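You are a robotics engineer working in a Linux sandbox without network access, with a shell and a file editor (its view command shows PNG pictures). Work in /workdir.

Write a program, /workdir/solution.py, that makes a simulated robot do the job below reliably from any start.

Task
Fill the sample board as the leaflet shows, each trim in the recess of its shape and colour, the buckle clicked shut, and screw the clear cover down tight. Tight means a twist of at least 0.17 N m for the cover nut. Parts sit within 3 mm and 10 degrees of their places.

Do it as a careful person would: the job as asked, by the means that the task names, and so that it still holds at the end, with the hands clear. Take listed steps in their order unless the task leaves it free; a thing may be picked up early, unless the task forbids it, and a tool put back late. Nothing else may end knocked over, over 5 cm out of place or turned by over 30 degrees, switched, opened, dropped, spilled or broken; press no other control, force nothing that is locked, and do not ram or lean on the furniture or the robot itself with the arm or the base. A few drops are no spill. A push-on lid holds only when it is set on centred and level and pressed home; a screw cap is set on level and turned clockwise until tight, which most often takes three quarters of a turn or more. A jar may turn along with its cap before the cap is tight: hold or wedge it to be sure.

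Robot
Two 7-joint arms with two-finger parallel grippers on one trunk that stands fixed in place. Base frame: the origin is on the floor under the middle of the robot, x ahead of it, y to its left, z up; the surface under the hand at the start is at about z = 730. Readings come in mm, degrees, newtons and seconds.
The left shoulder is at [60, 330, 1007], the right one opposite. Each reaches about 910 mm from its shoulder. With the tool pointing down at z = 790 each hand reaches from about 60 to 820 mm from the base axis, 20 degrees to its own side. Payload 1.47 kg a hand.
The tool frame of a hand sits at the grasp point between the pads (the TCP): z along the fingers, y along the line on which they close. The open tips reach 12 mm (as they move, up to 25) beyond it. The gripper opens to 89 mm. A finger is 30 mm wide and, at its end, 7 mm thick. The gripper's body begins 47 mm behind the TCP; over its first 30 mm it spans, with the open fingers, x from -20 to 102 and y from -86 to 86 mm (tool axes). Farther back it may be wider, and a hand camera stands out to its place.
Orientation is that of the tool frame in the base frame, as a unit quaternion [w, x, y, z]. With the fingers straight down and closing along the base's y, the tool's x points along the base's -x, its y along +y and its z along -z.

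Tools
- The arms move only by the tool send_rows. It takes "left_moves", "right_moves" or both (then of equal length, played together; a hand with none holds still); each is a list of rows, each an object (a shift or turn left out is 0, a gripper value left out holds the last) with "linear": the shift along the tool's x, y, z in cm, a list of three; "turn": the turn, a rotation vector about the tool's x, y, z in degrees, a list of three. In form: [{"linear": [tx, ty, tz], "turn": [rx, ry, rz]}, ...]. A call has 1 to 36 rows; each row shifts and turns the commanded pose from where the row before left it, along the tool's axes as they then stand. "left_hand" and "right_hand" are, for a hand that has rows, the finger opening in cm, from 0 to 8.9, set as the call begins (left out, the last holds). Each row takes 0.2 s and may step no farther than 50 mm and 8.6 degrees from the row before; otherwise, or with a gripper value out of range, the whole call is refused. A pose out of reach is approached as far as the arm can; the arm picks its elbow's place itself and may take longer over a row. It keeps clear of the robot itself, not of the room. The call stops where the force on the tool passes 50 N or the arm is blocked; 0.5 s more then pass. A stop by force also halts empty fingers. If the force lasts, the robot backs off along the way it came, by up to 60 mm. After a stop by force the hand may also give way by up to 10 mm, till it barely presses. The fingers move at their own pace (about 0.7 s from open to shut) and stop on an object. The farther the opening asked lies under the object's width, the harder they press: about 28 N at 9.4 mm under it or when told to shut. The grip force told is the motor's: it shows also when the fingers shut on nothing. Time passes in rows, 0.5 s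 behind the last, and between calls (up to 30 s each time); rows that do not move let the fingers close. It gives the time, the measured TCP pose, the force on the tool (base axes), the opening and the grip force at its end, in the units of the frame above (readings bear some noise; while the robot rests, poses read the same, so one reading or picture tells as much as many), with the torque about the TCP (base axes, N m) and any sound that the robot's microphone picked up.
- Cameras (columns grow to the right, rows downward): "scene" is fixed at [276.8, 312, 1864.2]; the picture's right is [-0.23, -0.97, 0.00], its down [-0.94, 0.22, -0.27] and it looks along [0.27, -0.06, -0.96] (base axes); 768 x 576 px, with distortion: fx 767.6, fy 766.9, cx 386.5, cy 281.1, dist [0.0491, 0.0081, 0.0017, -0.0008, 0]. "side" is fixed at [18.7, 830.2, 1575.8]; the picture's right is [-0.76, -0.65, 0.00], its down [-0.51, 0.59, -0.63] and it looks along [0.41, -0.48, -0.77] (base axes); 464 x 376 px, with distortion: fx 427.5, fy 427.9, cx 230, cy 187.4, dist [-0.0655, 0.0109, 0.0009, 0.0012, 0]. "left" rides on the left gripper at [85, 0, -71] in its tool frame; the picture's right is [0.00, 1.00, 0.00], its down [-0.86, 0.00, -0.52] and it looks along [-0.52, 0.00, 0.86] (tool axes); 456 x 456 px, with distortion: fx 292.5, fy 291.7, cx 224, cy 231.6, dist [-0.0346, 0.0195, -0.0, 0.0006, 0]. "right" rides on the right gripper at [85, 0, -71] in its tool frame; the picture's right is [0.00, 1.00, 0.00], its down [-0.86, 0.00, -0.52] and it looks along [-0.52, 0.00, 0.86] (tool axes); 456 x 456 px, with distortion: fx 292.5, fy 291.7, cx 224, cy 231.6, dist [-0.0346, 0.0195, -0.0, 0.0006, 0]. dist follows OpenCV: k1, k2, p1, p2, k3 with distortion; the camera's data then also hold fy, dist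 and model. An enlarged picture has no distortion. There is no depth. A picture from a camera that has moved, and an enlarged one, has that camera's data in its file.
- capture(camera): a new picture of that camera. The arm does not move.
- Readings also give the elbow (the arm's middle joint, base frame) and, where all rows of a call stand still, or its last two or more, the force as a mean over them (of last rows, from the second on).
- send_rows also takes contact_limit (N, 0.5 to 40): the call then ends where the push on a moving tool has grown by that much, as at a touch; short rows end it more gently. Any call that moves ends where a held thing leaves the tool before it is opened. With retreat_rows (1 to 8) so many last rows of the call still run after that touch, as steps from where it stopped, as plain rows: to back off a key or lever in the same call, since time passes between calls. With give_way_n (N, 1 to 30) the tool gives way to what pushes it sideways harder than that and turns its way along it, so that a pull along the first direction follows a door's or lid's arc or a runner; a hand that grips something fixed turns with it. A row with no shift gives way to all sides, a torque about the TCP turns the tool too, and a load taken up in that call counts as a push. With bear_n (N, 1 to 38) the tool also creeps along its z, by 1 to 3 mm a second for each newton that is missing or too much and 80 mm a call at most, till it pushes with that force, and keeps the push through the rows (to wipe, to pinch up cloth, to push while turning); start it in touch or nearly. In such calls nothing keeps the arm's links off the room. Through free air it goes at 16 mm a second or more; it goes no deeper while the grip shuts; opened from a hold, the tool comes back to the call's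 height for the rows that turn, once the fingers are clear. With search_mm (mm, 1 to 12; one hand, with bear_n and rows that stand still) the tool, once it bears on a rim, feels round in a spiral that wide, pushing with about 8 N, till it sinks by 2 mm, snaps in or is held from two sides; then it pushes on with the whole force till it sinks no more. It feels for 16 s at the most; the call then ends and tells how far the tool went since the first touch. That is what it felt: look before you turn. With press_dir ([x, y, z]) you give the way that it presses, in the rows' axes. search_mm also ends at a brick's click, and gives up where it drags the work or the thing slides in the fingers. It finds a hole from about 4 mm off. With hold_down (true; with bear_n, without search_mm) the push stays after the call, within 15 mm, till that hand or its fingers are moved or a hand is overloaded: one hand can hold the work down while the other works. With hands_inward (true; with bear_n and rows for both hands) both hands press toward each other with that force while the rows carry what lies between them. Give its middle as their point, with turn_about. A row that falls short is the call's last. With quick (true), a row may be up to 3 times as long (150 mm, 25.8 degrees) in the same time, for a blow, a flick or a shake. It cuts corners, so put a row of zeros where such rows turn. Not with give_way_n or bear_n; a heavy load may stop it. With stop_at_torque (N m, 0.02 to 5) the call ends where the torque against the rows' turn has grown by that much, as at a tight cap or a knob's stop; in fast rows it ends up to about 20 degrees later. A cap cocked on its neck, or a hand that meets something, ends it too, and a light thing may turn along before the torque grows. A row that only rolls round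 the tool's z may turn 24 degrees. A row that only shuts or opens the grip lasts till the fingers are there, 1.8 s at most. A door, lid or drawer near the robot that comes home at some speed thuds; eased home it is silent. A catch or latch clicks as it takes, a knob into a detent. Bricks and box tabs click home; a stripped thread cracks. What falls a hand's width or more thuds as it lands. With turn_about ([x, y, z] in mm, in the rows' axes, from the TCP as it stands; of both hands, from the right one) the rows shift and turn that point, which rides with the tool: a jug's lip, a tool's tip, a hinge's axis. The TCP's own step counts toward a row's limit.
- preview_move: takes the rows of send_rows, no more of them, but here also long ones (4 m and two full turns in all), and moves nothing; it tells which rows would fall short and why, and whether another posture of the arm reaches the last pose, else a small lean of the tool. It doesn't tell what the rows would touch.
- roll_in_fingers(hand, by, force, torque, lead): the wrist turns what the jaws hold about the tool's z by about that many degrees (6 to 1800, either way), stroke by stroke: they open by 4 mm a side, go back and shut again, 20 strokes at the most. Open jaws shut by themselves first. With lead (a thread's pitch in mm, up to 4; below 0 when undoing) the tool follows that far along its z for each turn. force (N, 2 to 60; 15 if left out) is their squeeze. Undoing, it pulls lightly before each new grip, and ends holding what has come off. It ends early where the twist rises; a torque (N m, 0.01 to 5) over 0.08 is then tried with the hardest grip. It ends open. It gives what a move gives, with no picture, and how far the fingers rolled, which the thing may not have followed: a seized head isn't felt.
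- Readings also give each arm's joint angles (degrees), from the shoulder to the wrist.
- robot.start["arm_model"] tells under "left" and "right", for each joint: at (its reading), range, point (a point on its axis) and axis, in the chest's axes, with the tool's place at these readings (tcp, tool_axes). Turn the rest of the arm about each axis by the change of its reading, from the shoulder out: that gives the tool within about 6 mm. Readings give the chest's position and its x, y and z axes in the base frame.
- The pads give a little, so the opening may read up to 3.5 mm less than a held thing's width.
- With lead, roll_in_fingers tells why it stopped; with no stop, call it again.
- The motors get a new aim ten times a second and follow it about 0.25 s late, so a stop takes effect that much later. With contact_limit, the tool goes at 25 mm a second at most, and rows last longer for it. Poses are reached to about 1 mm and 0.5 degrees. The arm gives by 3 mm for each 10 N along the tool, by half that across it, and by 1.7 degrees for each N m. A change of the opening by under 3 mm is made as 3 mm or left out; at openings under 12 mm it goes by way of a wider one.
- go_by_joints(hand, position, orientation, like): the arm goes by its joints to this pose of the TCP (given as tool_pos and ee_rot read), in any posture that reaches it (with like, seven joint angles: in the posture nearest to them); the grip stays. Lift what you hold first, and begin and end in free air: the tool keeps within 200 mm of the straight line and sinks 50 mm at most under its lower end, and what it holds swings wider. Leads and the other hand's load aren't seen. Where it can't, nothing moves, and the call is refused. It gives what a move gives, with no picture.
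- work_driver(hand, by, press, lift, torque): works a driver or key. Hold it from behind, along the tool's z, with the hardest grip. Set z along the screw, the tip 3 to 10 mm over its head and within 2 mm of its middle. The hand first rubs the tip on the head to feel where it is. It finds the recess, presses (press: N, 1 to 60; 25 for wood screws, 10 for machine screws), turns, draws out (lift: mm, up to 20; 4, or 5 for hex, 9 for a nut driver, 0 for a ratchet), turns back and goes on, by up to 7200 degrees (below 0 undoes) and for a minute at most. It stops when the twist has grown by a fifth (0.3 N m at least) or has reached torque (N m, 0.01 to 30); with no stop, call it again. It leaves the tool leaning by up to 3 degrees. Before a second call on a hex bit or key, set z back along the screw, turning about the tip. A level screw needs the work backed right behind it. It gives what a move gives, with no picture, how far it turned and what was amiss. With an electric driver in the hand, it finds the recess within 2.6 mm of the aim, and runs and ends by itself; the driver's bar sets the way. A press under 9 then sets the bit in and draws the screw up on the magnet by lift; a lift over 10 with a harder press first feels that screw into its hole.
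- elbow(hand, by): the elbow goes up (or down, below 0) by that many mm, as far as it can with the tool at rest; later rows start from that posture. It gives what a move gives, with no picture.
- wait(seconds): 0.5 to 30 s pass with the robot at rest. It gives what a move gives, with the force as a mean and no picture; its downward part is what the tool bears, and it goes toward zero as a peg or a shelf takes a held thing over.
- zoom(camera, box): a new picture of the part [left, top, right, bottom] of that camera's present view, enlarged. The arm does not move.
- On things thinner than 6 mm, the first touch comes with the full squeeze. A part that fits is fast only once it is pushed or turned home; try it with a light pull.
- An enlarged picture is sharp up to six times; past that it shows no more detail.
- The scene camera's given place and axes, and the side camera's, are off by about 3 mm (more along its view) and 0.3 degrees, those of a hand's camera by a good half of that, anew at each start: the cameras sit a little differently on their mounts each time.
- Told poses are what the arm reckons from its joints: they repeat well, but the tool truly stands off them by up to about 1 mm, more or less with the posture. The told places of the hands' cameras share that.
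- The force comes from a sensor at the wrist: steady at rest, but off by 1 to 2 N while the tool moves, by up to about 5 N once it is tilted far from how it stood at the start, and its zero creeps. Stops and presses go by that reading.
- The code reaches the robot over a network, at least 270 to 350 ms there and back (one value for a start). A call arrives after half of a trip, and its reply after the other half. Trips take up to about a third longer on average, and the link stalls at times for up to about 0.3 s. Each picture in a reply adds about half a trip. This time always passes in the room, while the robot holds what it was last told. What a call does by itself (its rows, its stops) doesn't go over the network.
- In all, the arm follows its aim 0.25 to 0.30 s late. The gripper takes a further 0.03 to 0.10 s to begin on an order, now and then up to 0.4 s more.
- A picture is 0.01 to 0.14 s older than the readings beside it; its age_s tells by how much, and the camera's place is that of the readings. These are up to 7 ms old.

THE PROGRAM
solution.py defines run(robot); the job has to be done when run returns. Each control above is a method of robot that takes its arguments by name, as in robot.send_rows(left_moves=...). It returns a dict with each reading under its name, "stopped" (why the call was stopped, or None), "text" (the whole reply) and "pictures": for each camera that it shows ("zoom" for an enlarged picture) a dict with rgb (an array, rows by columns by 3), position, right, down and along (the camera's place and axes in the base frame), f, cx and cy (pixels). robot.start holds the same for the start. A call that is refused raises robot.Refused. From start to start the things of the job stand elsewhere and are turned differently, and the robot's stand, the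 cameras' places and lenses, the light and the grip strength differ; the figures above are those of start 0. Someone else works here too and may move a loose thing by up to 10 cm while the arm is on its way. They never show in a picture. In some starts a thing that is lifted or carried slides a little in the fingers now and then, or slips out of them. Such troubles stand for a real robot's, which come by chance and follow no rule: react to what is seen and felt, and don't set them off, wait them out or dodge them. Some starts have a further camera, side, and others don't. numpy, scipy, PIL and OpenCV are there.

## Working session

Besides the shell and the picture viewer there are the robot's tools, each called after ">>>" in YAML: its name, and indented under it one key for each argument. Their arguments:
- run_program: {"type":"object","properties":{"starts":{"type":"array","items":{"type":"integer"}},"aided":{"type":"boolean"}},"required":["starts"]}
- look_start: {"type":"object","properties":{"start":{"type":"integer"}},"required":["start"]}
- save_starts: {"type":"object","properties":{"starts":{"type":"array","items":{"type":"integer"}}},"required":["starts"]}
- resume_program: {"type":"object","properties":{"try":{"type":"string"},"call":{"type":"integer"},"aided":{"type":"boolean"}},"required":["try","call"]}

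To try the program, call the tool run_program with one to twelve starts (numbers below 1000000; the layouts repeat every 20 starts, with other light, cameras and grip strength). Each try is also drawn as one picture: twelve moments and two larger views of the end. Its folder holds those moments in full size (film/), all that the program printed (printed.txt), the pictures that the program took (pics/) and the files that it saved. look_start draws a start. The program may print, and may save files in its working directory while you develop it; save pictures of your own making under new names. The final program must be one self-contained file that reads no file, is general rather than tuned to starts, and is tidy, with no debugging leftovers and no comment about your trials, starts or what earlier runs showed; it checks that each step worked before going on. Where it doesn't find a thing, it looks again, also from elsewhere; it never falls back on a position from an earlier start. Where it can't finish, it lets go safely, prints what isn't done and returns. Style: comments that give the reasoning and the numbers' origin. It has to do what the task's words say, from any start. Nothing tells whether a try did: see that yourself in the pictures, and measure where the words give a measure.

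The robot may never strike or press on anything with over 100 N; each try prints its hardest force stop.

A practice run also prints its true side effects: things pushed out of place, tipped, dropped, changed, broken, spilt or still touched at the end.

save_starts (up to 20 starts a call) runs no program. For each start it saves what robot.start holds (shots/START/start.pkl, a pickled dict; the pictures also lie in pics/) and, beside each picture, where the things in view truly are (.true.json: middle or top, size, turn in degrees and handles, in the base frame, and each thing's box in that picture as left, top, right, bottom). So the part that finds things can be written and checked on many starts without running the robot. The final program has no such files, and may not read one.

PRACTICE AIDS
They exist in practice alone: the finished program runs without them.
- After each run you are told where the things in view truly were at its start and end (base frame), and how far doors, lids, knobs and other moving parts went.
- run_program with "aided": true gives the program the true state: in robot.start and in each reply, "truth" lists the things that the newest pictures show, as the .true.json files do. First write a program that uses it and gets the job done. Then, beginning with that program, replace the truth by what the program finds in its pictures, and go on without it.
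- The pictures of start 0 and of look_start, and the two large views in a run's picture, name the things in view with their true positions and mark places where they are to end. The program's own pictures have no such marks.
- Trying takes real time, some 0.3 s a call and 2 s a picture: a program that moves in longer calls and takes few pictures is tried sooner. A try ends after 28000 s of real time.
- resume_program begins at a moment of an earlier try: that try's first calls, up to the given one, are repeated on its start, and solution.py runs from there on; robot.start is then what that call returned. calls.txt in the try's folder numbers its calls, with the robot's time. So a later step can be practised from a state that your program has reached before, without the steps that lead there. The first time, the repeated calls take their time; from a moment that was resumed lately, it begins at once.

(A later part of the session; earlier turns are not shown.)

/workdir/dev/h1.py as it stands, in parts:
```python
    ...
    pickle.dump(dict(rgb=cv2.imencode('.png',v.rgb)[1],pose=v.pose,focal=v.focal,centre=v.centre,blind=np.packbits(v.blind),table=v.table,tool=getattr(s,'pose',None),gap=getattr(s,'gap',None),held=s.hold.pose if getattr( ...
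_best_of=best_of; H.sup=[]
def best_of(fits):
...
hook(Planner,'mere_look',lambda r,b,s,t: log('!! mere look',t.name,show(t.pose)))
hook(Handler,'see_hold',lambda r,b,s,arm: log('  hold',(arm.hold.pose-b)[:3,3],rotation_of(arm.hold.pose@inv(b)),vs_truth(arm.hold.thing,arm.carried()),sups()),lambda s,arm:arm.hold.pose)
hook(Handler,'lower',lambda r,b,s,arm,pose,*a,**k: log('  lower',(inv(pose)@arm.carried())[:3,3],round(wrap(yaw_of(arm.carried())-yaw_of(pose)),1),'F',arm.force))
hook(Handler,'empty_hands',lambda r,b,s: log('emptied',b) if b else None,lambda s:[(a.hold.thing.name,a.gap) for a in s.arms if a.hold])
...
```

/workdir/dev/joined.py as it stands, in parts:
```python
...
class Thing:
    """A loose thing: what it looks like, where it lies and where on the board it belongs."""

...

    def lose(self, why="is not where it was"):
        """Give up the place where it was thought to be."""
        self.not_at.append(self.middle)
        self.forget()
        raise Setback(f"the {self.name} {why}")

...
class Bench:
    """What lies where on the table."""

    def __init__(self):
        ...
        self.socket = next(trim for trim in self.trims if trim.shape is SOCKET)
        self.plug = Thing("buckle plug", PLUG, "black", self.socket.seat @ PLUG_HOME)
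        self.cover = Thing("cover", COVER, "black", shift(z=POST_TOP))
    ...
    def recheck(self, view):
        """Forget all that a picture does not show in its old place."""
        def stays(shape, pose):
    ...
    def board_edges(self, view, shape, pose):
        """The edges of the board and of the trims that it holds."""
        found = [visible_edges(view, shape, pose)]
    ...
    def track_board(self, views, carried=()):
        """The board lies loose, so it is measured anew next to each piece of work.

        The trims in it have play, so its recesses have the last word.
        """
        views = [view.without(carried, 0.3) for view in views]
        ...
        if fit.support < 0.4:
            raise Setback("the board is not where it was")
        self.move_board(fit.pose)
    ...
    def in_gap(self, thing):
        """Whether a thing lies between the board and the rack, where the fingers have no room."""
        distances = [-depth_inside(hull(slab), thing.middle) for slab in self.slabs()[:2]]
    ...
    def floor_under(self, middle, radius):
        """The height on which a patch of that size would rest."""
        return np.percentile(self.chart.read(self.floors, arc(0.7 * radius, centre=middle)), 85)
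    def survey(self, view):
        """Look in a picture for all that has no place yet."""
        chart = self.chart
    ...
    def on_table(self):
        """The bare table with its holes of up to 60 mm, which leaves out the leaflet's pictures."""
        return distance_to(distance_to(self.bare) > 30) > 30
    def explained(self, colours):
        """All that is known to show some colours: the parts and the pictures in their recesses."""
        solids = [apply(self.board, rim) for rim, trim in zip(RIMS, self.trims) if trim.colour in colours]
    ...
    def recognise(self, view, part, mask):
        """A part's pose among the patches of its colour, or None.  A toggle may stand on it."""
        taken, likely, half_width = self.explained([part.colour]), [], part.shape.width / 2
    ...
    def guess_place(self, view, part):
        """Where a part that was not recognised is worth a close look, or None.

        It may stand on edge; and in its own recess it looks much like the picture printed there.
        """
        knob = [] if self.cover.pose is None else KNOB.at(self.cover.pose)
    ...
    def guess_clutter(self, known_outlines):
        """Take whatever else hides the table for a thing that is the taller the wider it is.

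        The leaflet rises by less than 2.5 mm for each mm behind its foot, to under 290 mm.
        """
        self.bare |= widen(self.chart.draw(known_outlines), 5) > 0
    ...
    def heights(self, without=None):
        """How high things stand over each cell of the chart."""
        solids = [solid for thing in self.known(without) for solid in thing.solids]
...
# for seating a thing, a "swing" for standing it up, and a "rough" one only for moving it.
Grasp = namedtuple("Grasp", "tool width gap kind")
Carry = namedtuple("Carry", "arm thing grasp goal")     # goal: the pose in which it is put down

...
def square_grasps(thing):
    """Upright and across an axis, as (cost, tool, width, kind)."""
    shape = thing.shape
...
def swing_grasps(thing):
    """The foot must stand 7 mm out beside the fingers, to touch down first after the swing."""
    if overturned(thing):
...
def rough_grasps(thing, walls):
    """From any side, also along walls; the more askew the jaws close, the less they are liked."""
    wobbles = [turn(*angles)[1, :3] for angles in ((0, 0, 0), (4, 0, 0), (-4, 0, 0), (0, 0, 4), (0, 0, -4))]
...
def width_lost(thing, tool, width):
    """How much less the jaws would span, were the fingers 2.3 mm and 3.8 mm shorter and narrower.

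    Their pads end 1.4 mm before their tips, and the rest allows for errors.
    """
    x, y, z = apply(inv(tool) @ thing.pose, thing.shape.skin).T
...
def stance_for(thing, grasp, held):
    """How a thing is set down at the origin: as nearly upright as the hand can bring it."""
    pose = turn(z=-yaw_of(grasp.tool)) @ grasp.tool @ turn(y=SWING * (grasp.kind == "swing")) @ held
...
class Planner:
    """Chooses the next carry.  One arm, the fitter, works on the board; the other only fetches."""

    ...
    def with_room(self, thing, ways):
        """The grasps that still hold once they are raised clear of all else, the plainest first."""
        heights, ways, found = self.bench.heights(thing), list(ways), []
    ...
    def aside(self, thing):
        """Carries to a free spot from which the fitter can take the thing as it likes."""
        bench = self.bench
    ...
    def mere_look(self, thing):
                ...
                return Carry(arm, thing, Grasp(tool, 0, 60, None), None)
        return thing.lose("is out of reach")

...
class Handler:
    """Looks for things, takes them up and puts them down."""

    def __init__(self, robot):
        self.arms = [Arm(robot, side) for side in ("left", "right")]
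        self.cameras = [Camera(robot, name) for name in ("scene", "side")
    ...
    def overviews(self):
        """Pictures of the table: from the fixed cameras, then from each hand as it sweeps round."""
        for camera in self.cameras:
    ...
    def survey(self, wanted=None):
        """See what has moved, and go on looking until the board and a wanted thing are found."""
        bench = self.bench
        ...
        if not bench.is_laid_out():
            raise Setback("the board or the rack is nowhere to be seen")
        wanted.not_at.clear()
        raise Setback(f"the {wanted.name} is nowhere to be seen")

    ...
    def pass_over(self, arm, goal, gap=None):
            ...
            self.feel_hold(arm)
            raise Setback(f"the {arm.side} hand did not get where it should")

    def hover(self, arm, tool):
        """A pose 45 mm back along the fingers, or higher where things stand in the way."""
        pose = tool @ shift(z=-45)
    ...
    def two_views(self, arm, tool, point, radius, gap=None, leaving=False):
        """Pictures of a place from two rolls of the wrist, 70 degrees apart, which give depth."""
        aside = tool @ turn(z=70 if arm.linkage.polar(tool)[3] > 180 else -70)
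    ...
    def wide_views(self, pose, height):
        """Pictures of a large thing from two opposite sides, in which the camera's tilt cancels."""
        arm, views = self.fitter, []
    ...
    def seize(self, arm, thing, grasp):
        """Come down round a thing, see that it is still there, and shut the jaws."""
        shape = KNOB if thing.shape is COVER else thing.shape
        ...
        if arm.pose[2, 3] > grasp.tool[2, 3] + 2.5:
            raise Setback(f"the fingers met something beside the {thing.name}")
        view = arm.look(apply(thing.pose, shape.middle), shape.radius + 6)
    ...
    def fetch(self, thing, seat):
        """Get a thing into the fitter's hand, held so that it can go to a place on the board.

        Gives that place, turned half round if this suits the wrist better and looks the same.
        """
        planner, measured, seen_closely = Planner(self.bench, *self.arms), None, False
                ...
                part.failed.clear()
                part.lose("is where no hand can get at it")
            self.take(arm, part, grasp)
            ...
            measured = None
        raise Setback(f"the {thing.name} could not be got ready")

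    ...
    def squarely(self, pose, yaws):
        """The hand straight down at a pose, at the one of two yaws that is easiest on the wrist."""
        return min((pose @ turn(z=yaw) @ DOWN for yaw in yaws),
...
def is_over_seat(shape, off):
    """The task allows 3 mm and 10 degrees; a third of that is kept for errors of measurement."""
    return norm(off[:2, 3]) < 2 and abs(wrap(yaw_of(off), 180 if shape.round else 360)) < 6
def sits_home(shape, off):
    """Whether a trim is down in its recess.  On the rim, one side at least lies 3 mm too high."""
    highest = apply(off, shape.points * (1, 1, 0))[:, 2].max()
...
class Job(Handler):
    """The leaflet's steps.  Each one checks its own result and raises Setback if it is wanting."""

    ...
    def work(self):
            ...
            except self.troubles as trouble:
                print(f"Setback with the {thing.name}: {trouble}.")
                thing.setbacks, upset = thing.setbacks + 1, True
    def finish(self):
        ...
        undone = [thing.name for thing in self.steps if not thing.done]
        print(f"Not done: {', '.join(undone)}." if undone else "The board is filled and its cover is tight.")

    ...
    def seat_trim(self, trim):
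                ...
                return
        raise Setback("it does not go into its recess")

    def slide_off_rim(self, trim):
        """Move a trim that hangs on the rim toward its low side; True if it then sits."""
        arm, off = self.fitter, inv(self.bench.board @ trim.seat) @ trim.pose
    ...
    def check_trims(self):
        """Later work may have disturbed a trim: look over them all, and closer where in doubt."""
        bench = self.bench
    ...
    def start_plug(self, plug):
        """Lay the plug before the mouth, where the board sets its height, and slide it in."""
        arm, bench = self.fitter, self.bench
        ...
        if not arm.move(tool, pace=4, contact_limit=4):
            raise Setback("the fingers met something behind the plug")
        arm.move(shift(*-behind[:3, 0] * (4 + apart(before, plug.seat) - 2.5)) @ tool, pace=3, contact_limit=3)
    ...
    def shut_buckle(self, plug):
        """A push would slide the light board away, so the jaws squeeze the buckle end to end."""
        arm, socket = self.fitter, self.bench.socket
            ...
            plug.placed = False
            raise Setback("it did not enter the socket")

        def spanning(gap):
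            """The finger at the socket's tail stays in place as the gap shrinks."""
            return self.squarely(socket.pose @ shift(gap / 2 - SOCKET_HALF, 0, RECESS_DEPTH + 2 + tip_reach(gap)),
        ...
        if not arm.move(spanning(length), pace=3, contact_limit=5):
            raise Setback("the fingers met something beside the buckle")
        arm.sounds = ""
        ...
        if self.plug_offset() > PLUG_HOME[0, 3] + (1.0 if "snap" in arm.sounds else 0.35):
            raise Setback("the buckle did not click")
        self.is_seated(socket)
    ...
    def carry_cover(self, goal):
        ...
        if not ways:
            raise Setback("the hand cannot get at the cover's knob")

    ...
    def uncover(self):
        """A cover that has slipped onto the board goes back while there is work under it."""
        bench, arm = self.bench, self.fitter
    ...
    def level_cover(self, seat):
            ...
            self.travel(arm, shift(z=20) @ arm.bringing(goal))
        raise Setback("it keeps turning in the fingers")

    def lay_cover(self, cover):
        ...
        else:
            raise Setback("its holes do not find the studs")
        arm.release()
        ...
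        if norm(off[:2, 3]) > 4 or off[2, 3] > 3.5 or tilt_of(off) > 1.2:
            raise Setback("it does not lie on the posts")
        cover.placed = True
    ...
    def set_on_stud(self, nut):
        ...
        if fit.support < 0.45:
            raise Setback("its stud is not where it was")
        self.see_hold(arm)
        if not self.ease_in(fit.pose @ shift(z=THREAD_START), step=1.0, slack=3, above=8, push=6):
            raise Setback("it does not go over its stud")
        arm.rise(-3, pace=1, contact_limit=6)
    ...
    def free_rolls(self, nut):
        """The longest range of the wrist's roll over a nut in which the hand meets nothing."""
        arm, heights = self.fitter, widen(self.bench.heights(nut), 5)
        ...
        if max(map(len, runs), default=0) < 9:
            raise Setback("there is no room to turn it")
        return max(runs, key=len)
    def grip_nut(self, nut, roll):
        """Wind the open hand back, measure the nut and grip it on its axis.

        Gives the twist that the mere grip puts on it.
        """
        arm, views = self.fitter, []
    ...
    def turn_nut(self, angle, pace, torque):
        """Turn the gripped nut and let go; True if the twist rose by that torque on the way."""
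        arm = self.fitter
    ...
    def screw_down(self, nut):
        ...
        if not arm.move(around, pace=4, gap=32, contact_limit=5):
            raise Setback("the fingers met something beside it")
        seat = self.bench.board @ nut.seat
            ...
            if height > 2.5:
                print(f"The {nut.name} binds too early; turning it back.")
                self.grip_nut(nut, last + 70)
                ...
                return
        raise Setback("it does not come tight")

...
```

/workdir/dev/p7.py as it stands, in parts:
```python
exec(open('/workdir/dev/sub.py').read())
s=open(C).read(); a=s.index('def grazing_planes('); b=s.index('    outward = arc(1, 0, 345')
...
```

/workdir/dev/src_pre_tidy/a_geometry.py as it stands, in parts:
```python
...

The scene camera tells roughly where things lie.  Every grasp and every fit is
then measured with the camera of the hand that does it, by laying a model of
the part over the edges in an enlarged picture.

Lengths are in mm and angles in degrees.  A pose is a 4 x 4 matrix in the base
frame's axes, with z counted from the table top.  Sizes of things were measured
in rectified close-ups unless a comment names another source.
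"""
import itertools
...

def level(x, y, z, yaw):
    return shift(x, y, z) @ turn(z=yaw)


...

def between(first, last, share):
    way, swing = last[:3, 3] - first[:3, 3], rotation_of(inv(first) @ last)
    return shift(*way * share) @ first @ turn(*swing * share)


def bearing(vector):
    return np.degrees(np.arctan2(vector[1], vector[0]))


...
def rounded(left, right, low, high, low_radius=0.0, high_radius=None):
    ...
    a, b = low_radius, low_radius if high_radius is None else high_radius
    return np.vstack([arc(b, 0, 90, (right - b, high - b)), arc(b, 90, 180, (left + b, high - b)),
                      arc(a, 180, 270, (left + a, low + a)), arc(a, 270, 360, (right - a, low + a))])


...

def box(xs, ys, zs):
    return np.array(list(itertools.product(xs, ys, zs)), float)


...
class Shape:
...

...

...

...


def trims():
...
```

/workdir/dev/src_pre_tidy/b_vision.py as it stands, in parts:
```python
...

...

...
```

```bash
cd /workdir && cat > /tmp/p.py <<'EOF'
exec(open('dev/sub.py').read())
# ---------------- A
sub(A,'''The scene camera tells roughly where things lie.  Every grasp and every fit is
then measured with the camera of the hand that does it, by laying a model of
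the part over the edges in an enlarged picture.

Lengths are in mm and angles in degrees.  A pose is a 4 x 4 matrix in the base
frame's axes, with z counted from the table top.  Sizes of things were measured
in rectified close-ups unless a comment names another source.
''','''The scene camera tells roughly where things lie.  Every grasp and every fit is then measured
with the camera of the hand that does it, by laying a model of the part over the edges in an
enlarged picture.  Each step checks its own result; after a setback the hands are emptied, the
table is surveyed anew and the step is taken up from what is found.

The file builds up from geometry, the things' shapes and picture fitting, through the arms and
the map of the bench, to the job's steps at the end.

Lengths are in mm and angles in degrees.  A pose is a 4 x 4 matrix in the base frame's axes,
with z counted from the table top.  Sizes of things and of the fingers are measured in rectified
close-ups; the limits of rows, grips and forces come from the robot's description.
''')
sub(A,'''def level(x, y, z, yaw):
''','''def level(x, y, z, yaw):
    """An upright pose."""
''')
sub(A,'''def between(first, last, share):
''','''def between(first, last, share):
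    """The pose a share of the way from one to another."""
''')
sub(A,'''def bearing(vector):
''','''def bearing(vector):
    """A vector's direction, seen from above."""
''')
sub(A,'''    return np.vstack([arc(b, 0, 90, (right - b, high - b)), arc(b, 90, 180, (left + b, high - b)),
                      arc(a, 180, 270, (left + a, low + a)), arc(a, 270, 360, (right - a, low + a))])
''','''    corners = ((b, right - b, high - b), (b, left + b, high - b),
               (a, left + a, low + a), (a, right - a, low + a))
    return np.vstack([arc(radius, 90 * k, 90 * k + 90, (x, y))
                      for k, (radius, x, y) in enumerate(corners)])
''')
sub(A,'''def box(xs, ys, zs):
''','''def box(xs, ys, zs):
    """All points with these coordinates."""
''')
sub(A,'''        self.rests = (0, 90, 180) if is_round else (0,)     # turns about y in which it may come to rest
''','''        self.rests = (0, 90, 180) if is_round else (0,)     # upright, lying, on its head
''')
sub(A,'''BOARD = Shape([prism(rounded(-148, 148, -107, 107), 0, BOARD_TOP)]
              + [POST + (*post, 0) for post in POSTS] + [STUD.points + (*stud, POST_TOP) for stud in STUDS],
              [at_height(rounded(-148, 148, -107, 107), BOARD_TOP)])
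# The clear cover shows by its dark frame, the rings round its holes and its knob.
KNOB = Shape([lathe((12, 10), (12, 22.7), (9.7, 25))], free=7.0, is_round=True)
PANE = box(np.linspace(-146, 146, 20), np.linspace(-105, 105, 15), (0,))    # tells what it would touch
COVER = Shape([np.vstack([prism(rounded(-148, 148, -107, 107, 5), 0, COVER_THICK), PANE])],
              [at_height(rounded(-144, 144, -103, 103), COVER_THICK)]
              + [lathe((radius, COVER_THICK), centre=stud) for radius in (3.9, 5.9) for stud in STUDS])
''','''BOARD = Shape([prism(rounded(-148, 148, -107, 107), 0, BOARD_TOP)]
              + [POST + (*post, 0) for post in POSTS]
              + [STUD.points + (*stud, POST_TOP) for stud in STUDS],
              [at_height(rounded(-148, 148, -107, 107), BOARD_TOP)])

# The clear cover shows by its dark frame, the rings round its holes and its knob.
# The points spread over its pane tell what it would touch.
KNOB = Shape([lathe((12, 10), (12, 22.7), (9.7, 25))], free=7.0, is_round=True)
PANE = box(np.linspace(-146, 146, 20), np.linspace(-105, 105, 15), (0,))
COVER = Shape([np.vstack([prism(rounded(-148, 148, -107, 107, 5), 0, COVER_THICK), PANE])],
              [at_height(rounded(-144, 144, -103, 103), COVER_THICK)]
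              + [lathe((ring, COVER_THICK), centre=stud) for ring in (3.9, 5.9) for stud in STUDS])
''')
sub(A,'''def mirrored(half):
''','''def mirrored(half):
    """A closed line from its half on one side of the x axis."""
''')
# ---------------- B
sub(B,'''    def pixel_size(self, points):
''','''    def pixel_size(self, points):
        """How many mm a pixel covers at some points."""
''')
sub(B,'''            shown &= (points[:, 2] > top - 2) | (depth_inside(outline, self.on_plane(pixels, top)) < 0)
''','''            beside = depth_inside(outline, self.on_plane(pixels, top)) < 0
            shown &= beside | (points[:, 2] > top - 2)
''')
sub(B,'''def fill(image, pixels, value=1):
''','''def fill(image, pixels, value=1):
    """Paint the convex hull of some points, to a sixteenth of a pixel."""
''')
sub(B,'''    """The bounds of the recesses' floors: the rim on the camera's side, the wall's foot opposite."""
''','''    """What bounds the recesses' floors: the rim on the camera's side, the wall's foot opposite."""
''')
sub(B,'''Fit = namedtuple("Fit", "pose support")     # support: the share of the edges that were found
''','''# The support is the share of a shape's edges that are found.  Shade and like colours hide
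# some, so a right fit has 0.6 to 0.9 of them; a wrong one finds up to about half by chance.
Fit = namedtuple("Fit", "pose support")
''')
sub(B,'''            weights = 20 * plain / len(plain) / (slack / 2.5) ** 2
            weights = weights / (1 + ((misses - slopes @ step) / np.maximum(near / 2, slack / 2)) ** 2)
''','''            weights = 20 * plain / len(plain) / (slack / 2.5) ** 2
            astray = 2 * (misses - slopes @ step) / np.maximum(near, slack)
            weights = weights / (1 + astray ** 2)
''')
# ---------------- C
sub(C,'''    sight, steps = views[-1].pose[:3, 3] - apply(pose, shape.middle), np.linspace(-spread, spread, 9)
''','''    sight = views[-1].pose[:3, 3] - apply(pose, shape.middle)
    steps = np.linspace(-spread, spread, 9)
''')
sub(C,'''# Each paint's log red/green, log green and log blue/green, less the table's, which
# takes out the camera's exposure and colour cast.
''','''# Each paint's log red/green, log green and log blue/green, read off the things' faces.  The
# table's values are subtracted, which takes out the camera's exposure and colour cast.
''')
sub(C,'''    return np.median(found[greenish], 0) if otherwise is None or greenish.mean() > 0.2 else otherwise
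''','''    if otherwise is None or greenish.mean() > 0.2:
        return np.median(found[greenish], 0)
    return otherwise
''')
sub(C,'''        """Where a picture shows each paint, were everything at height z, and what it shows at all."""
''','''        """Where a picture shows each paint, were all at height z, and where it shows anything."""
''')
sub(C,'''        turned = cv2.warpAffine(stencil, cv2.getRotationMatrix2D((half, half), -yaw, 1), inner.shape)
''','''        rotation = cv2.getRotationMatrix2D((half, half), -yaw, 1)
        turned = cv2.warpAffine(stencil, rotation, inner.shape)
''')
sub(C,'''    pose = along_sight(view, shift(z=CHART_HEIGHT - COVER_THICK) @ rough.pose, middle, top - CHART_HEIGHT)
''','''    pose = shift(z=CHART_HEIGHT - COVER_THICK) @ rough.pose
    pose = along_sight(view, pose, middle, top - CHART_HEIGHT)
''')
sub(C,'''                # What is hidden counts against a pose only a little, as long as some of the colour shows.
''','''                # What is hidden counts little against a pose, as long as some of the colour shows.
''')
sub(C,'''        mask = np.where(rim > 1, mask, (mask | paints["board"] | paints["white"]) & (np.maximum(foot, rim) < -2))
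''','''        grey = mask | paints["board"] | paints["white"]
        mask = np.where(rim > 1, mask, grey & (np.maximum(foot, rim) < -2))
''')
sub(C,'''    if len(planes) < 48:
        return []
''','''    if len(planes) < 48:        # it takes two pictures, of 24 planes each
        return []
''')
sub(C,'''    angles = box(turns, range(0, 181, 10), (0,)) if shape.round else box(turns, range(10, 90, 15), turns)
    attitudes = Rotation.from_euler("ZYZ", angles, degrees=True).as_matrix()
    room = np.transpose([plane[3] - (plane[:3] @ attitudes @ shape.points.T).max(1) for plane in planes])
''','''    tilts, spins = (range(0, 181, 10), (0,)) if shape.round else (range(10, 90, 15), turns)
    attitudes = Rotation.from_euler("ZYZ", box(turns, tilts, spins), degrees=True).as_matrix()
    room = np.transpose([plane[3] - (plane[:3] @ attitudes @ shape.points.T).max(1)
                         for plane in planes])
''')
sub(C,'''    return [Fit(shift(*places[k]) @ turn(*rotation_of(attitudes[k])), 0.5) for k in np.argsort(-agree.sum(1))[:30]]
''','''    return [Fit(shift(*places[k]) @ turn(*rotation_of(attitudes[k])), 0.5)
            for k in np.argsort(-agree.sum(1))[:30]]
''')
sub(C,'''        scans = (scan(views, shape, swung(shape, rough.pose, *swing), 3, range(-20, 21, 2)) for swing in swings)
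''','''        scans = (scan(views, shape, swung(shape, rough.pose, *swing), 3, range(-20, 21, 2))
                 for swing in swings)
''')
sub(C,'''    outlines = likeliest(match_outline(views[-1], shape, colour, middle[:2], 14, floor)) + [Fit(pose, 0.5)]
''','''    outlines = likeliest(match_outline(views[-1], shape, colour, middle[:2], 14, floor))
    outlines.append(Fit(pose, 0.5))
''')
sub(C,'''        aslant = (placed(rough, tilt) for rough in outlines for tilt in arc(18, 0, 300, step=60))
        odd = best_of(confirm(views, shape, rough, ANY_WAY, 3.0)
                      for rough in itertools.chain(aslant, any_attitude(views, shape, colour, middle)))
        # The plane of a steep thing shows more plainly than its turn in that plane.
        spun = [confirm(views, shape, Fit(odd.pose @ turn(z=spin), 0.5), ANY_WAY, 3.0) for spin in range(0, 360, 15)]
''','''        aslant = [placed(rough, tilt) for rough in outlines for tilt in arc(18, 0, 300, step=60)]
        odd = best_of(confirm(views, shape, rough, ANY_WAY, 3.0)
                      for rough in aslant + any_attitude(views, shape, colour, middle))
        # The plane of a steep thing shows more plainly than its turn in that plane.
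        spun = [confirm(views, shape, Fit(odd.pose @ turn(z=spin), 0.5), ANY_WAY, 3.0)
                for spin in range(0, 360, 15)]
''')
sub(C,'''        return best_of(refine([view], shape, start, (*freedom, 0 if shape.round else 3), reach, axes,
                              clear_of_the_pads) for start in starts)
''','''        freedom = (*freedom, 0 if shape.round else 3)
        return best_of(refine([view], shape, start, freedom, reach, axes, clear_of_the_pads)
                       for start in starts)
''')
sub(C,'''            for left, top, width, height, area in stats[1:] if 80 < area < 5000 and max(width, height) < 130]
''','''            for left, top, width, height, area in stats[1:]
            if 80 < area < 5000 and max(width, height) < 130]
''')
# ---------------- D
sub(D,'''WIDE_OPEN = 88.7
SQUEEZE = 12.0          # the full grip comes at 9.4 mm under a thing's width, or when told to shut
RELEASE = 7.0           # the jaws let go by opening this much
''','''WIDE_OPEN = 88.7        # what the open jaws read
SQUEEZE = 12.0          # the full grip comes at 9.4 mm under a thing's width, or when told to shut
RELEASE = 7.0           # the jaws let go by opening twice as much as their pads give
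''')
sub(D,'''    points = np.vstack([box(*(np.linspace(low, high, int((high - low) / step) + 2) for low, high in spans))
                        for step, *spans in blocks])
''','''    points = np.vstack([box(*(np.linspace(*span, int(np.ptp(span) / step) + 2) for span in spans))
                        for step, *spans in blocks])
''')
sub(D,'''        reply = self.robot.zoom(camera=self.name, box=[int(left), int(top), int(right), int(bottom)])
        picture = reply["pictures"]["zoom"]
''','''        bounds = [int(left), int(top), int(right), int(bottom)]
        picture = self.robot.zoom(camera=self.name, box=bounds)["pictures"]["zoom"]
''')
sub(D,'''        """A picture of the ball round a point."""
''','''        """A picture of the ball round a point; past six times, enlarging shows no more."""
''')
sub(D,'''        model, chest = start["arm_model"][side], np.subtract(start["chest position"], (0, 0, TABLE_Z))
''','''        model = start["arm_model"][side]
        chest = np.subtract(start["chest position"], (0, 0, TABLE_Z))
''')
sub(D,'''            miss = np.r_[tool[:3, 3] - reached[:3, 3], 300 * np.radians(rotation_of(tool @ inv(reached)))]
''','''            swing = np.radians(rotation_of(tool @ inv(reached)))
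            miss = np.r_[tool[:3, 3] - reached[:3, 3], 300 * swing]
''')
sub(D,'''            rates = np.c_[np.cross(axes, reached[:3, 3] - points), 300 * axes].T * (1, 1, 0, 1, 1, 1, 1)
''','''            rates = np.c_[np.cross(axes, reached[:3, 3] - points), 300 * axes].T
            rates[:, 2] = 0         # the upper arm does not roll, which keeps the elbow up
''')
sub(D,'''        self.force = np.array(reply[self.side + "_wrist_force"])
''','')
sub(D,'''        self.sounds += "".join(line for line in reply["text"].splitlines() if line.startswith("heard"))
''','''        lines = reply["text"].splitlines()
        self.sounds += "".join(line for line in lines if line.startswith("heard"))
''')
sub(D,'''    def look(self, point=None, radius=None):
''','''    @property
    def wrist(self):
        """The wrist's roll as commanded; 180 is the middle of its range."""
        return self.linkage.polar(self.aim)[3]

    def look(self, point=None, radius=None):
        """A picture of a place, or of all in view, blind to the hand itself."""
''')
sub(D,'''        body = box((-38, 38), (-55, 55), (-60, -45))
        return view.without([apply(self.pose, solid) for solid in finger_solids(self.gap, 0.8) + [body]], 0)
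''','''        hand = finger_solids(self.gap, 0.8) + [box((-38, 38), (-55, 55), (-60, -45))]
        return view.without([apply(self.pose, solid) for solid in hand], 0)
''')
sub(D,'''        guesses = itertools.product((-2.5, 0, 2.5), (-2.5, 0, 2.5), (-4, 0, 4))
        fit = best_of(refine(views, tips, shift(*axes @ guess), (5, 5, 5, 0, 0, 0), 1.5, axes, tip_edges)
                      for guess in guesses)
''','''        guesses = box((-2.5, 0, 2.5), (-2.5, 0, 2.5), (-4, 0, 4)) @ axes.T
        fit = best_of(refine(views, tips, shift(*guess), (5, 5, 5, 0, 0, 0), 1.5, axes, tip_edges)
                      for guess in guesses)
''')
sub(D,'''        """The fingers fix the lines of sight only at their tips.  Tilt the camera about these
        until two opposite views, the second from where the hand stands, agree on the board."""
        for _ in range(3):
            first, second = (refine([view], BOARD, board, (9, 9, 1, 0, 0, 3)).pose for view in views)
            x, y, _ = np.degrees((first - second)[:3, 3] @ self.pose[:3, :3] / 2 / views[1].pose[2, 3])
''','''        """Find the camera's tilt, since the fingers fix its lines of sight only at their tips.

        Two opposite views, the second from where the hand stands, have to agree on the board.
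        """
        for _ in range(3):
            first, second = (refine([view], BOARD, board, (9, 9, 1, 0, 0, 3)) for view in views)
            off = (first.pose - second.pose)[:3, 3] @ self.pose[:3, :3] / 2
            x, y, _ = np.degrees(off / views[1].pose[2, 3])
''')
sub(D,'''        """Whether the hand gets to a pose and 50 mm above it, clear of its stop and of both shoulders."""
        hand = apply(tool, hand_points(50))[:, :2]
        return (15 < self.linkage.polar(tool)[3] < 345
                and norm(np.c_[hand[:, 0], abs(hand[:, 1])] - abs(self.linkage.shoulder), axis=1).min() > 135
''','''        """Whether the hand gets to a pose and 50 mm over it, off its stop and both shoulders."""
        x, y, _ = apply(tool, hand_points(50)).T
        return (15 < self.linkage.polar(tool)[3] < 345
                and norm(np.c_[x, abs(y)] - abs(self.linkage.shoulder), axis=1).min() > 135
''')
sub(D,'''        """Straight through some poses, by pace mm and 8 degrees a row at most."""
''','''        """Straight through some poses, by pace mm and 8 degrees a row (50 and 8.6 are allowed)."""
''')
sub(D,'''        return self.send([self.aim @ turn(z=angle * k / count) for k in range(1, count + 1)], **options)
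''','''        poses = [self.aim @ turn(z=angle * k / count) for k in range(1, count + 1)]
        return self.send(poses, **options)
''')
sub(D,'''    def carried(self):
''','''    def carried(self):
        """The held thing's pose."""
''')
EOF
python3 /tmp/p.py; for f in src/[a-d]*.py; do awk -v f=${f:4:1} 'length>100{print f NR":"$0}' $f; done
```

```text
(no output)
```

```bash
cd /workdir && cat > src/e_bench.py <<'EOF'


# ---------------------------------------------------------------- the bench

class Thing:
    """A loose thing: what it looks like, where it lies and where on the board it belongs."""

    def __init__(self, name, shape, colour, seat):
        self.name, self.shape, self.colour, self.seat = name, shape, colour, seat
        self.pose = self.last_seen = None
        self.placed = False     # it is on its seat and goes along with the board
        self.done = False       # and is clicked shut or screwed tight, if it has to be
        self.not_at = []        # where a close look did not find it
        self.failed = []        # the tool's poses in grasps that came to nothing
        self.setbacks = 0

    def lose(self, why="is not where it was"):
        """Give up the place where it was thought to be."""
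        self.not_at.append(self.middle)
        self.forget()
        raise Setback(f"the {self.name} {why}")

    def forget(self):
        self.last_seen, self.pose, self.placed, self.done = self.pose, None, False, False

    @property
    def middle(self):
        return apply(self.pose, self.shape.middle)

    @property
    def solids(self):
        return self.shape.at(self.pose)

    @property
    def points(self):
        return apply(self.pose, self.shape.points)

    @property
    def floor(self):
        return self.points[:, 2].min()

    @property
    def top(self):
        return self.points[:, 2].max()

    def has_failed(self, tool):
        """Whether a grasp much like this one has come to nothing."""
        return any(apart(tool, other) < 15 and norm(rotation_of(inv(tool) @ other)) < 20
                   for other in self.failed)

    def overlaps(self, other):
        return depth_inside(hull(other.points), self.points).max() > 0


class Bench:
    """What lies where on the table."""

    def __init__(self):
        self.chart = Chart(np.array([550, 100]), (430, 830))    # all that the arms can reach
        self.trims = [Thing(*trim) for trim in trims()]
        self.socket = next(trim for trim in self.trims if trim.shape is SOCKET)
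        self.plug = Thing("buckle plug", PLUG, "black", self.socket.seat @ PLUG_HOME)
        self.cover = Thing("cover", COVER, "black", shift(z=POST_TOP))
        self.nuts = [Thing(name, NUT, "yellow", shift(*stud, POST_TOP + COVER_THICK))
                     for name, stud in zip(("far cover nut", "near cover nut"), STUDS)]
        self.parts = self.trims + [self.plug] + self.nuts
        self.board = self.rack = self.cover_came_from = None
        self.bare = self.chart.blank() > 0      # cells that show the table or a known thing
        self.floors = self.chart.blank()        # how high a part would rest on each cell
        self.clutter = self.chart.blank()       # how high unknown things may stand there

    def recheck(self, view):
        """Forget all that a picture does not show in its old place."""
        def stays(shape, pose):
            return refine([view], shape, pose, (0.3, 0.3, 0, 0, 0, 0.3), 1.0).support > 0.6

        self.bare[:] = False
        if self.board is not None and not stays(BOARD, self.board):
            self.board = None
        for thing in self.known():
            if not thing.placed and not stays(thing.shape, thing.pose):
                thing.forget()

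    def is_laid_out(self):
        return self.board is not None and self.rack is not None

    def known(self, without=None):
        return [thing for thing in self.parts + [self.cover]
                if thing.pose is not None and thing is not without]

    def move_board(self, pose):
        self.board = pose
        for thing in self.parts + [self.cover]:
            if thing.placed:
                thing.pose = pose @ thing.seat

    def board_edges(self, view, shape, pose):
        """The edges of the board and of the trims that it holds."""
        found = [visible_edges(view, shape, pose)]
        for trim, rim in zip(self.trims, RIMS):
            if trim.placed:
                points, normals = proud_edges(view, trim.shape, pose @ trim.seat)
                found.append((apply(trim.seat, points[::3]), normals[::3]))
            else:
                found.append(recess_edges(view, shape, pose, [rim]))
        return joined(found)

    def track_board(self, views, carried=()):
        """The board lies loose, so it is measured anew next to each piece of work.

        The trims in it have play, so its recesses have the last word.
        """
        views = [view.without(carried, 0.3) for view in views]
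        freedom = (3, 3, 0.3, 0, 0, 1)
        fit = refine_around(views, BOARD, self.board, 6, freedom, 2.0, self.board_edges)
        if fit.support < 0.4:
            raise Setback("the board is not where it was")
        self.move_board(fit.pose)
        solids = [solid for part in self.known(self.cover) for solid in part.solids]
        views = [view.without(solids, 0.3) for view in views]
        fit = refine(views, BOARD, fit.pose, (0.7, 0.7, 0.3, 0, 0, 0.3), 1.0, edges=recess_edges)
        self.move_board(fit.pose)

    def over_board(self, point, inset=0):
        return (abs(apply(inv(self.board), point)[:2]) < BOARD_HALF - inset).all()

    def slabs(self):
        """The board's and the rack's slab, and the rack's rails."""
        return BOARD.at(self.board)[:1] + RACK.at(self.rack)

    def in_gap(self, thing):
        """Whether a thing lies between the board and the rack, where the fingers have no room."""
        distances = [-depth_inside(hull(slab), thing.middle) for slab in self.slabs()[:2]]
        return min(distances) > -3 and sum(distances) < 40

    def covered(self):
        """Whether any of the cover lies over the board."""
        cover = self.cover.pose
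        return cover is not None and any(map(self.over_board, apply(cover, PANE)))

    def floor_under(self, middle, radius):
        """The height on which a patch of that size would rest."""
        return np.percentile(self.chart.read(self.floors, arc(0.7 * radius, centre=middle)), 85)

    def survey(self, view):
        """Look in a picture for all that has no place yet."""
        chart = self.chart
        paints, _ = chart.paints(view, CHART_HEIGHT)
        if not self.bare.any():
            if (board := find_board(view, chart, paints)) is not None:
                self.move_board(board)
            if (rack := find_rack(view, chart, paints)) is not None:
                self.rack = rack
        if not self.is_laid_out():
            return
        if self.cover.pose is None:
            self.cover.pose = find_cover(view, chart, paints, self.over_board)
        flats = self.slabs() + ([] if self.cover.pose is None else self.cover.solids)
        self.floors = chart.relief(flats)
        table = cv2.drawContours(chart.blank(), large_areas(paints["table"]), -1, 1, cv2.FILLED)
        self.bare |= table * paints["table"] + widen(chart.draw(flats), 12) > 0
        self.find_parts(view, paints)
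        self.guess_clutter(view.on_plane(view.project(part.points), CHART_HEIGHT)
                           for part in self.known(self.cover))

    def on_table(self):
        """The bare table with its holes of up to 60 mm, which leaves out the leaflet's pictures."""
        return distance_to(distance_to(self.bare) > 30) > 30

    def explained(self, colours):
        """All that is known to show some colours: the parts and the pictures in their recesses."""
        rims = [rim for rim, trim in zip(RIMS, self.trims) if trim.colour in colours]
        parts = [part for part in self.known(self.cover) if part.colour in colours]
        return [apply(self.board, rim) for rim in rims] + [part.points for part in parts]

    def recognise(self, view, part, mask):
        """A part's pose among the patches of its colour, or None.  A toggle may stand on it."""
        taken, likely, half_width = self.explained([part.colour]), [], part.shape.width / 2
        toggles = [other.points for other in self.known() if other.shape is TOGGLE]
        view = view.without(taken + toggles)
        taken += [arc(7, centre=place[:2]) for place in part.not_at]
        for middle, radius in patches(self.chart, mask):
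            if radius > 0.6 * half_width:
                play, floor = abs(radius - half_width) + 6, self.floor_under(middle, radius)
                likely += match_outline(view, part.shape, part.colour, middle, play, floor, taken)
        fit = best_of(confirm([view], part.shape, rough, (5, 5, 0, 0, 0, 10))
                      for rough in likeliest(likely))
        return fit.pose if fit.support > 0.45 else None

    def find_parts(self, view, paints):
        """Toggles first, which may stand on the others, then from large to small."""
        missing, on_table = [part for part in self.parts if part.pose is None], self.on_table()
        missing.sort(key=lambda part: (part.shape is not TOGGLE, -part.shape.radius))
        for part in missing:
            part.pose = self.recognise(view, part, paints[part.colour] & on_table)
        for part, under in itertools.product(missing, self.known(self.cover)):
            if (part.shape is TOGGLE and part.pose is not None and under.shape is not TOGGLE
                    and part.overlaps(under)):
                part.pose = along_sight(view, part.pose, part.middle, under.top - part.floor)

    def guess_place(self, view, part):
        """Where a part that was not recognised is worth a close look, or None.

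        It may stand on edge; and in its own recess it looks much like the picture printed there.
        """
        knob = [] if self.cover.pose is None else KNOB.at(self.cover.pose)
        paints, _ = self.chart.paints(view.without(self.explained(PAINTS) + knob, 3), CHART_HEIGHT)
        poses = [part.shape.resting(*middle, self.floor_under(middle, radius), 0)
                 for middle, radius in patches(self.chart, paints[part.colour] & self.on_table())
                 if radius > 0.4 * part.shape.radius]
        if part in self.trims:
            poses.append(self.board @ part.seat)
        poses = [pose for pose in poses
                 if all(apart(pose, shift(*place)) > 5 for place in part.not_at)]
        nearest_to = self.rack if part.last_seen is None else part.last_seen
        return min(poses, key=lambda pose: apart(pose, nearest_to), default=None)

    def guess_clutter(self, known_outlines):
        """Take whatever else hides the table for a thing that is the taller the wider it is.

        The leaflet rises by less than 2.5 mm for each mm behind its foot, to under 290 mm.
        """
        self.bare |= widen(self.chart.draw(known_outlines), 5) > 0
        behind_the_edge = np.cumsum(widen(self.bare, -10), axis=1) > 0
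        other = widen(widen(~self.bare & behind_the_edge, -4), 4)
        self.clutter = other * np.minimum(30 + 2.5 * distance_to(other == 0), 290)

    def heights(self, without=None):
        """How high things stand over each cell of the chart."""
        solids = [solid for thing in self.known(without) for solid in thing.solids]
        if self.cover in self.known(without):
            solids += KNOB.at(self.cover.pose)
        for shape, pose in ((BOARD, self.board), (RACK, self.rack)):
            solids += [] if pose is None else shape.at(pose)
        return np.maximum(self.chart.relief(solids), self.clutter)

    def headroom(self, heights, points):
        """How far some points stay above the heights; negative where they would touch."""
        return (points[:, 2] - self.chart.read(heights, points)).min()

    def free_spots(self, thing):
        """Other places on the bare table with room for the fingers, near and roomy ones first."""
        room = distance_to(~self.bare | (self.heights(thing) > 0))[::25, ::25].ravel()
        spots = self.chart.places[::25, ::25].reshape(-1, 2)
        ways = norm(spots - thing.middle[:2], axis=1)
        order = np.argsort(ways - 10 * np.minimum(room, 60))
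        return [spots[k] for k in order if room[k] > 35 and ways[k] > 30]


# ---------------------------------------------------------------- planning

# The tool's pose, what the jaws span and how wide they open for it.  A "square" grasp is fit
# for seating a thing, a "swing" for standing it up, and a "rough" one only for moving it.
Grasp = namedtuple("Grasp", "tool width gap kind")
Carry = namedtuple("Carry", "arm thing grasp goal")     # goal: the pose in which it is put down

SWING = 75      # near enough to a quarter turn for a toggle or nut to rock upright by itself
ROUGH_COST = 3  # the cheapest grasp is tried first; a plain square one costs 0


def overturned(thing):
    return thing.shape.round and tilt_of(thing.pose) > 45


def astride(thing, heading, free, lean=0.0, slide=0.0):
    """The tool astride a thing, leaving so much of its foot free, and what the jaws span."""
    tool = level(*apply(thing.pose, thing.shape.handle)[:2], 0, heading) @ DOWN
    sides = apply(inv(tool), thing.points)[:, 1]
    width = round(np.ptp(sides), 1)
    tips = tip_reach(width)
    # A leaning pad holds by its lower corner, whose middle moves out by 0.38 mm a degree.
    tool = tool @ turn(y=-lean) @ shift(-0.38 * lean - slide, sides.min() + width / 2, -tips)
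    corners = apply(tool, box((-14, 14), (0,), (tips,)))
    return shift(z=thing.floor + free - corners[:, 2].min()) @ tool, width


def square_grasps(thing):
    """Upright and across an axis, as (cost, tool, width, kind)."""
    shape = thing.shape
    angles = range(0, 360, 15 if shape.round else 180 if shape is PLUG else 90)
    for angle, slide in itertools.product(angles if tilt_of(thing.pose) < 8 else (), (0, 7, -7)):
        tool, width = astride(thing, yaw_of(thing.pose) + angle, shape.free, 0, slide)
        yield abs(slide) / 5 + (angle % 180 > 0 and not shape.round), tool, width, "square"


def swing_grasps(thing):
    """The foot must stand 7 mm out beside the fingers, to touch down first after the swing."""
    if overturned(thing):
        on_its_head = tilt_of(thing.pose) >= 135
        for heading in range(0, 360, 15) if on_its_head else [bearing(-thing.pose[:3, 2])]:
            foot = apply(inv(astride(thing, heading, 1.5, 5)[0]), thing.points)[:, 0].min()
            yield -10, *astride(thing, heading, 1.5, 5, -FINGER_HALF - 7 - foot), "swing"


def rough_grasps(thing, walls):
    """From any side, also along walls; the more askew the jaws close, the less they are liked."""
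    wobbles = [(0, 0, 0), (4, 0, 0), (-4, 0, 0), (0, 0, 4), (0, 0, -4)]
    across = np.transpose([turn(*wobble)[1, :3] for wobble in wobbles])
    first = bearing(thing.pose[:3, 2]) if tilt_of(thing.pose) > 30 else yaw_of(thing.pose)
    along_walls = np.add.outer(walls, (0, 90, 180, 270)).ravel()
    free = max(thing.shape.free - 6, 1.5)
    for heading in np.r_[first + np.arange(0, 360, 15), along_walls]:
        widths = np.ptp(apply(turn(z=-heading), thing.points) @ across, axis=0)
        askew = (1 - widths.min() / widths[0]) / np.radians(4)
        for lean, slide in itertools.product((0, 15, -15, 30, -30), (0, 6, -6, 11, -11)):
            cost = ROUGH_COST + 15 * askew + abs(lean) / 5 + abs(slide) / 4
            yield cost, *astride(thing, heading, free, lean, slide), "rough"


def width_lost(thing, tool, width):
    """How much less the jaws would span, were the fingers 2.3 mm and 3.8 mm shorter and narrower.

    Their pads end 1.4 mm before their tips, and the rest allows for errors.
    """
    x, y, z = apply(inv(tool) @ thing.pose, thing.shape.skin).T
    depth = np.minimum(tip_reach(width) - z, FINGER_HALF + 1 - abs(x))
    if depth.max() <= 2.3:
        return width, width
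    spans = [np.ptp(y[depth > least]) if depth.max() > least else 0 for least in (-1, 2.3, 3.8)]
    return spans[0] - spans[1], spans[0] - spans[2]


def squared(shape, held):
    """A thing's pose in the tool's frame once the jaws have shut.

    They centre it, and align it if it is under 18 degrees askew.
    """
    axis = held[:3, 2 if shape.round else np.argmax(abs(held[1, :3]))]
    wanted = axis * ((1, 0, 1) if shape.round else (0, 1, 0))
    if norm(wanted) > 0.95:
        middle, swing = apply(held, shape.handle), np.degrees(np.cross(axis, wanted))
        held = shift(*middle) @ turn(*swing) @ shift(*-middle) @ held
    sides = apply(held, shape.points)[:, 1]
    return shift(y=-(sides.min() + sides.max()) / 2) @ held


def stance_for(thing, grasp, held):
    """How a thing is set down at the origin: as nearly upright as the hand can bring it."""
    pose = turn(z=-yaw_of(grasp.tool)) @ grasp.tool @ turn(y=SWING * (grasp.kind == "swing")) @ held
    if not overturned(thing):
        # The last 15 degrees it settles by itself; the hand leans by 35 at most.
        axis = np.cross(pose[:3, 2], (0, 0, 1))
        pose = turn(*axis / (norm(axis) + 1e-9) * np.clip(tilt_of(pose) - 15, 0, 35)) @ pose
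    x, y, _ = apply(pose, thing.shape.middle)
    return shift(-x, -y, -apply(pose, thing.shape.points)[:, 2].min()) @ pose


class Planner:
    """Chooses the next carry.  One arm, the fitter, works on the board; the other only fetches."""

    def __init__(self, bench, fitter, helper):
        self.bench, self.fitter, self.arms = bench, fitter, (fitter, helper)

    def next_carry(self, thing, goal, seen_closely):
        """The carry that takes a thing to its goal, or else one that prepares for it.

        First what lies on it or astray on the board is moved; if it cannot go directly, it is
        put down where it can be taken better; and failing that, its neighbours make room.
        """
        def distance(other):
            return norm(other.middle - thing.middle)

        bench = self.bench
        loose = [other for other in bench.known(thing) if other in bench.parts and not other.placed]
        loose.sort(key=distance)
        in_the_way = [other for other in loose if bench.over_board(other.middle)
                      or (other.overlaps(thing) and other.top > thing.top)]
        neighbours = [other for other in loose if seen_closely and distance(other) < 80]
        direct = self.direct(thing, goal) if len(thing.failed) < 3 else ()
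        plans = itertools.chain(*map(self.aside, in_the_way), direct,
                                *map(self.aside, [thing] + neighbours))
        return next(plans, None) or self.mere_look(thing)

    def with_room(self, thing, ways):
        """The grasps that still hold once they are raised clear of all else, the plainest first."""
        heights, ways, found = self.bench.heights(thing), list(ways), []
        # In tighter places the jaws open less and keep a smaller margin, at a cost.
        for tightness, margin, play in ((0, 7, 12), (1, 4, 10), (3, 2, 6)):
            widened = widen(heights, margin)
            for cost, tool, width, kind in ways:
                gaps = width + play, width + (2 * margin - 4)
                hand = np.vstack([hand_points(round(gap)) for gap in gaps])
                rise = max(0.3 - self.bench.headroom(widened, apply(tool, hand)), 0)
                if rise > thing.top - thing.floor or thing.has_failed(tool):
                    continue
                tool = shift(z=rise) @ tool
                surely_lost, maybe_lost = width_lost(thing, tool, width)
                if maybe_lost >= 1.5:
                    cost, kind = max(cost, ROUGH_COST), "rough"
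                if surely_lost < 2.5:
                    found.append((cost + tightness + rise + min(maybe_lost, 8),
                                  Grasp(tool, width, width + play, kind)))
        return [grasp for _, grasp in sorted(found, key=lambda entry: entry[0])]

    def can_let_go(self, arm, tool, grasp, heights):
        """Finger tips may come down on the board; the trim then falls the last 3 mm."""
        hand = apply(tool, hand_points(grasp.width + RELEASE))
        return self.bench.headroom(heights, hand) > -3.5 and arm.reaches(tool)

    def direct(self, thing, goal):
        """Carries to the goal itself.  A round thing looks the same when turned half round."""
        heights = widen(self.bench.heights(thing), 2)
        for grasp in self.with_room(thing, square_grasps(thing)):
            if grasp.kind == "square" and self.fitter.reaches(grasp.tool):
                held = squared(thing.shape, inv(grasp.tool) @ thing.pose)
                for end in [goal, goal @ turn(z=180)] if thing.shape.round else [goal]:
                    if self.can_let_go(self.fitter, end @ inv(held), grasp, heights):
                        yield Carry(self.fitter, thing, grasp, end)

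    def aside(self, thing):
        """Carries to a free spot from which the fitter can take the thing as it likes."""
        bench = self.bench
        heights = widen(bench.heights(thing), 8)
        spots = list(filter(self.fitter.has_handy, bench.free_spots(thing)))
        ways = itertools.chain(swing_grasps(thing), square_grasps(thing),
                               rough_grasps(thing, [yaw_of(bench.board), yaw_of(bench.rack)]))
        # After a grasp that came to nothing, the other arm has the first turn.
        arms = self.arms[::-1] if len(thing.failed) % 2 else self.arms
        for grasp, arm in itertools.product(self.with_room(thing, ways), arms):
            if not arm.reaches(grasp.tool):
                continue
            held = squared(thing.shape, inv(grasp.tool) @ thing.pose)
            stance = stance_for(thing, grasp, held)
            for spot, roll in itertools.product(list(filter(arm.has_handy, spots))[:40],
                                                (135, 225, 90, 270, 180)):
                end = level(*spot, 0, bearing(spot - arm.linkage.shoulder) + roll) @ stance
                if self.can_let_go(arm, end @ inv(held), grasp, heights):
                    yield Carry(arm, thing, grasp, end)

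    def mere_look(self, thing):
        """A stand-in for a carry, without a goal: it only brings a hand's camera over the thing."""
        for lean, arm in itertools.product((0, 20, -20), self.arms):
            tool = arm.over(thing.pose, 30) @ turn(y=lean)
            if arm.reaches(tool):
                return Carry(arm, thing, Grasp(tool, 0, 60, None), None)
        return thing.lose("is out of reach")
EOF
cat > src/f_handler.py <<'EOF'


# ---------------------------------------------------------------- handling

class Handler:
    """Looks for things, takes them up and puts them down.

    A moving wrist's force reads up to 2 N off, so a touch is taken for one from 3 N on.
    """

    def __init__(self, robot):
        self.arms = [Arm(robot, side) for side in ("left", "right")]
        self.cameras = [Camera(robot, name) for name in ("scene", "side")
                        if name in robot.start["pictures"]]
        self.bench = Bench()
        self.ready = self.gap_widened = False

    @property
    def fitter(self):
        """The arm nearer to the board."""
        return self.arms[0]

    # ---- moving about

    def stand_back(self, but=None):
        for arm in self.arms:
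            if arm is not but and apart(arm.aim, arm.rest) > 10:
                try:
                    self.pass_over(arm, arm.rest)
                finally:
                    if arm.pose[2, 3] > 200:    # going by joints needs free air
                        arm.unfold(arm.rest)

    def travel(self, arm, goal, gap=None):
        """Go to a pose while the other arm rests.  A wound-up arm goes by way of its own rest."""
        unwind = arm.wound_up() and not arm.hold and apart(arm.aim, goal) > 150
        self.stand_back(but=None if unwind else arm)
        if apart(arm.aim, arm.rest) < 10:
            with suppress(arm.robot.Refused):
                arm.set_out(goal)
        self.pass_over(arm, goal, gap)
        arm.raise_elbow()

    def pass_over(self, arm, goal, gap=None):
        """Go to a pose with 12 mm to spare over all things; no higher, in case the load slips."""
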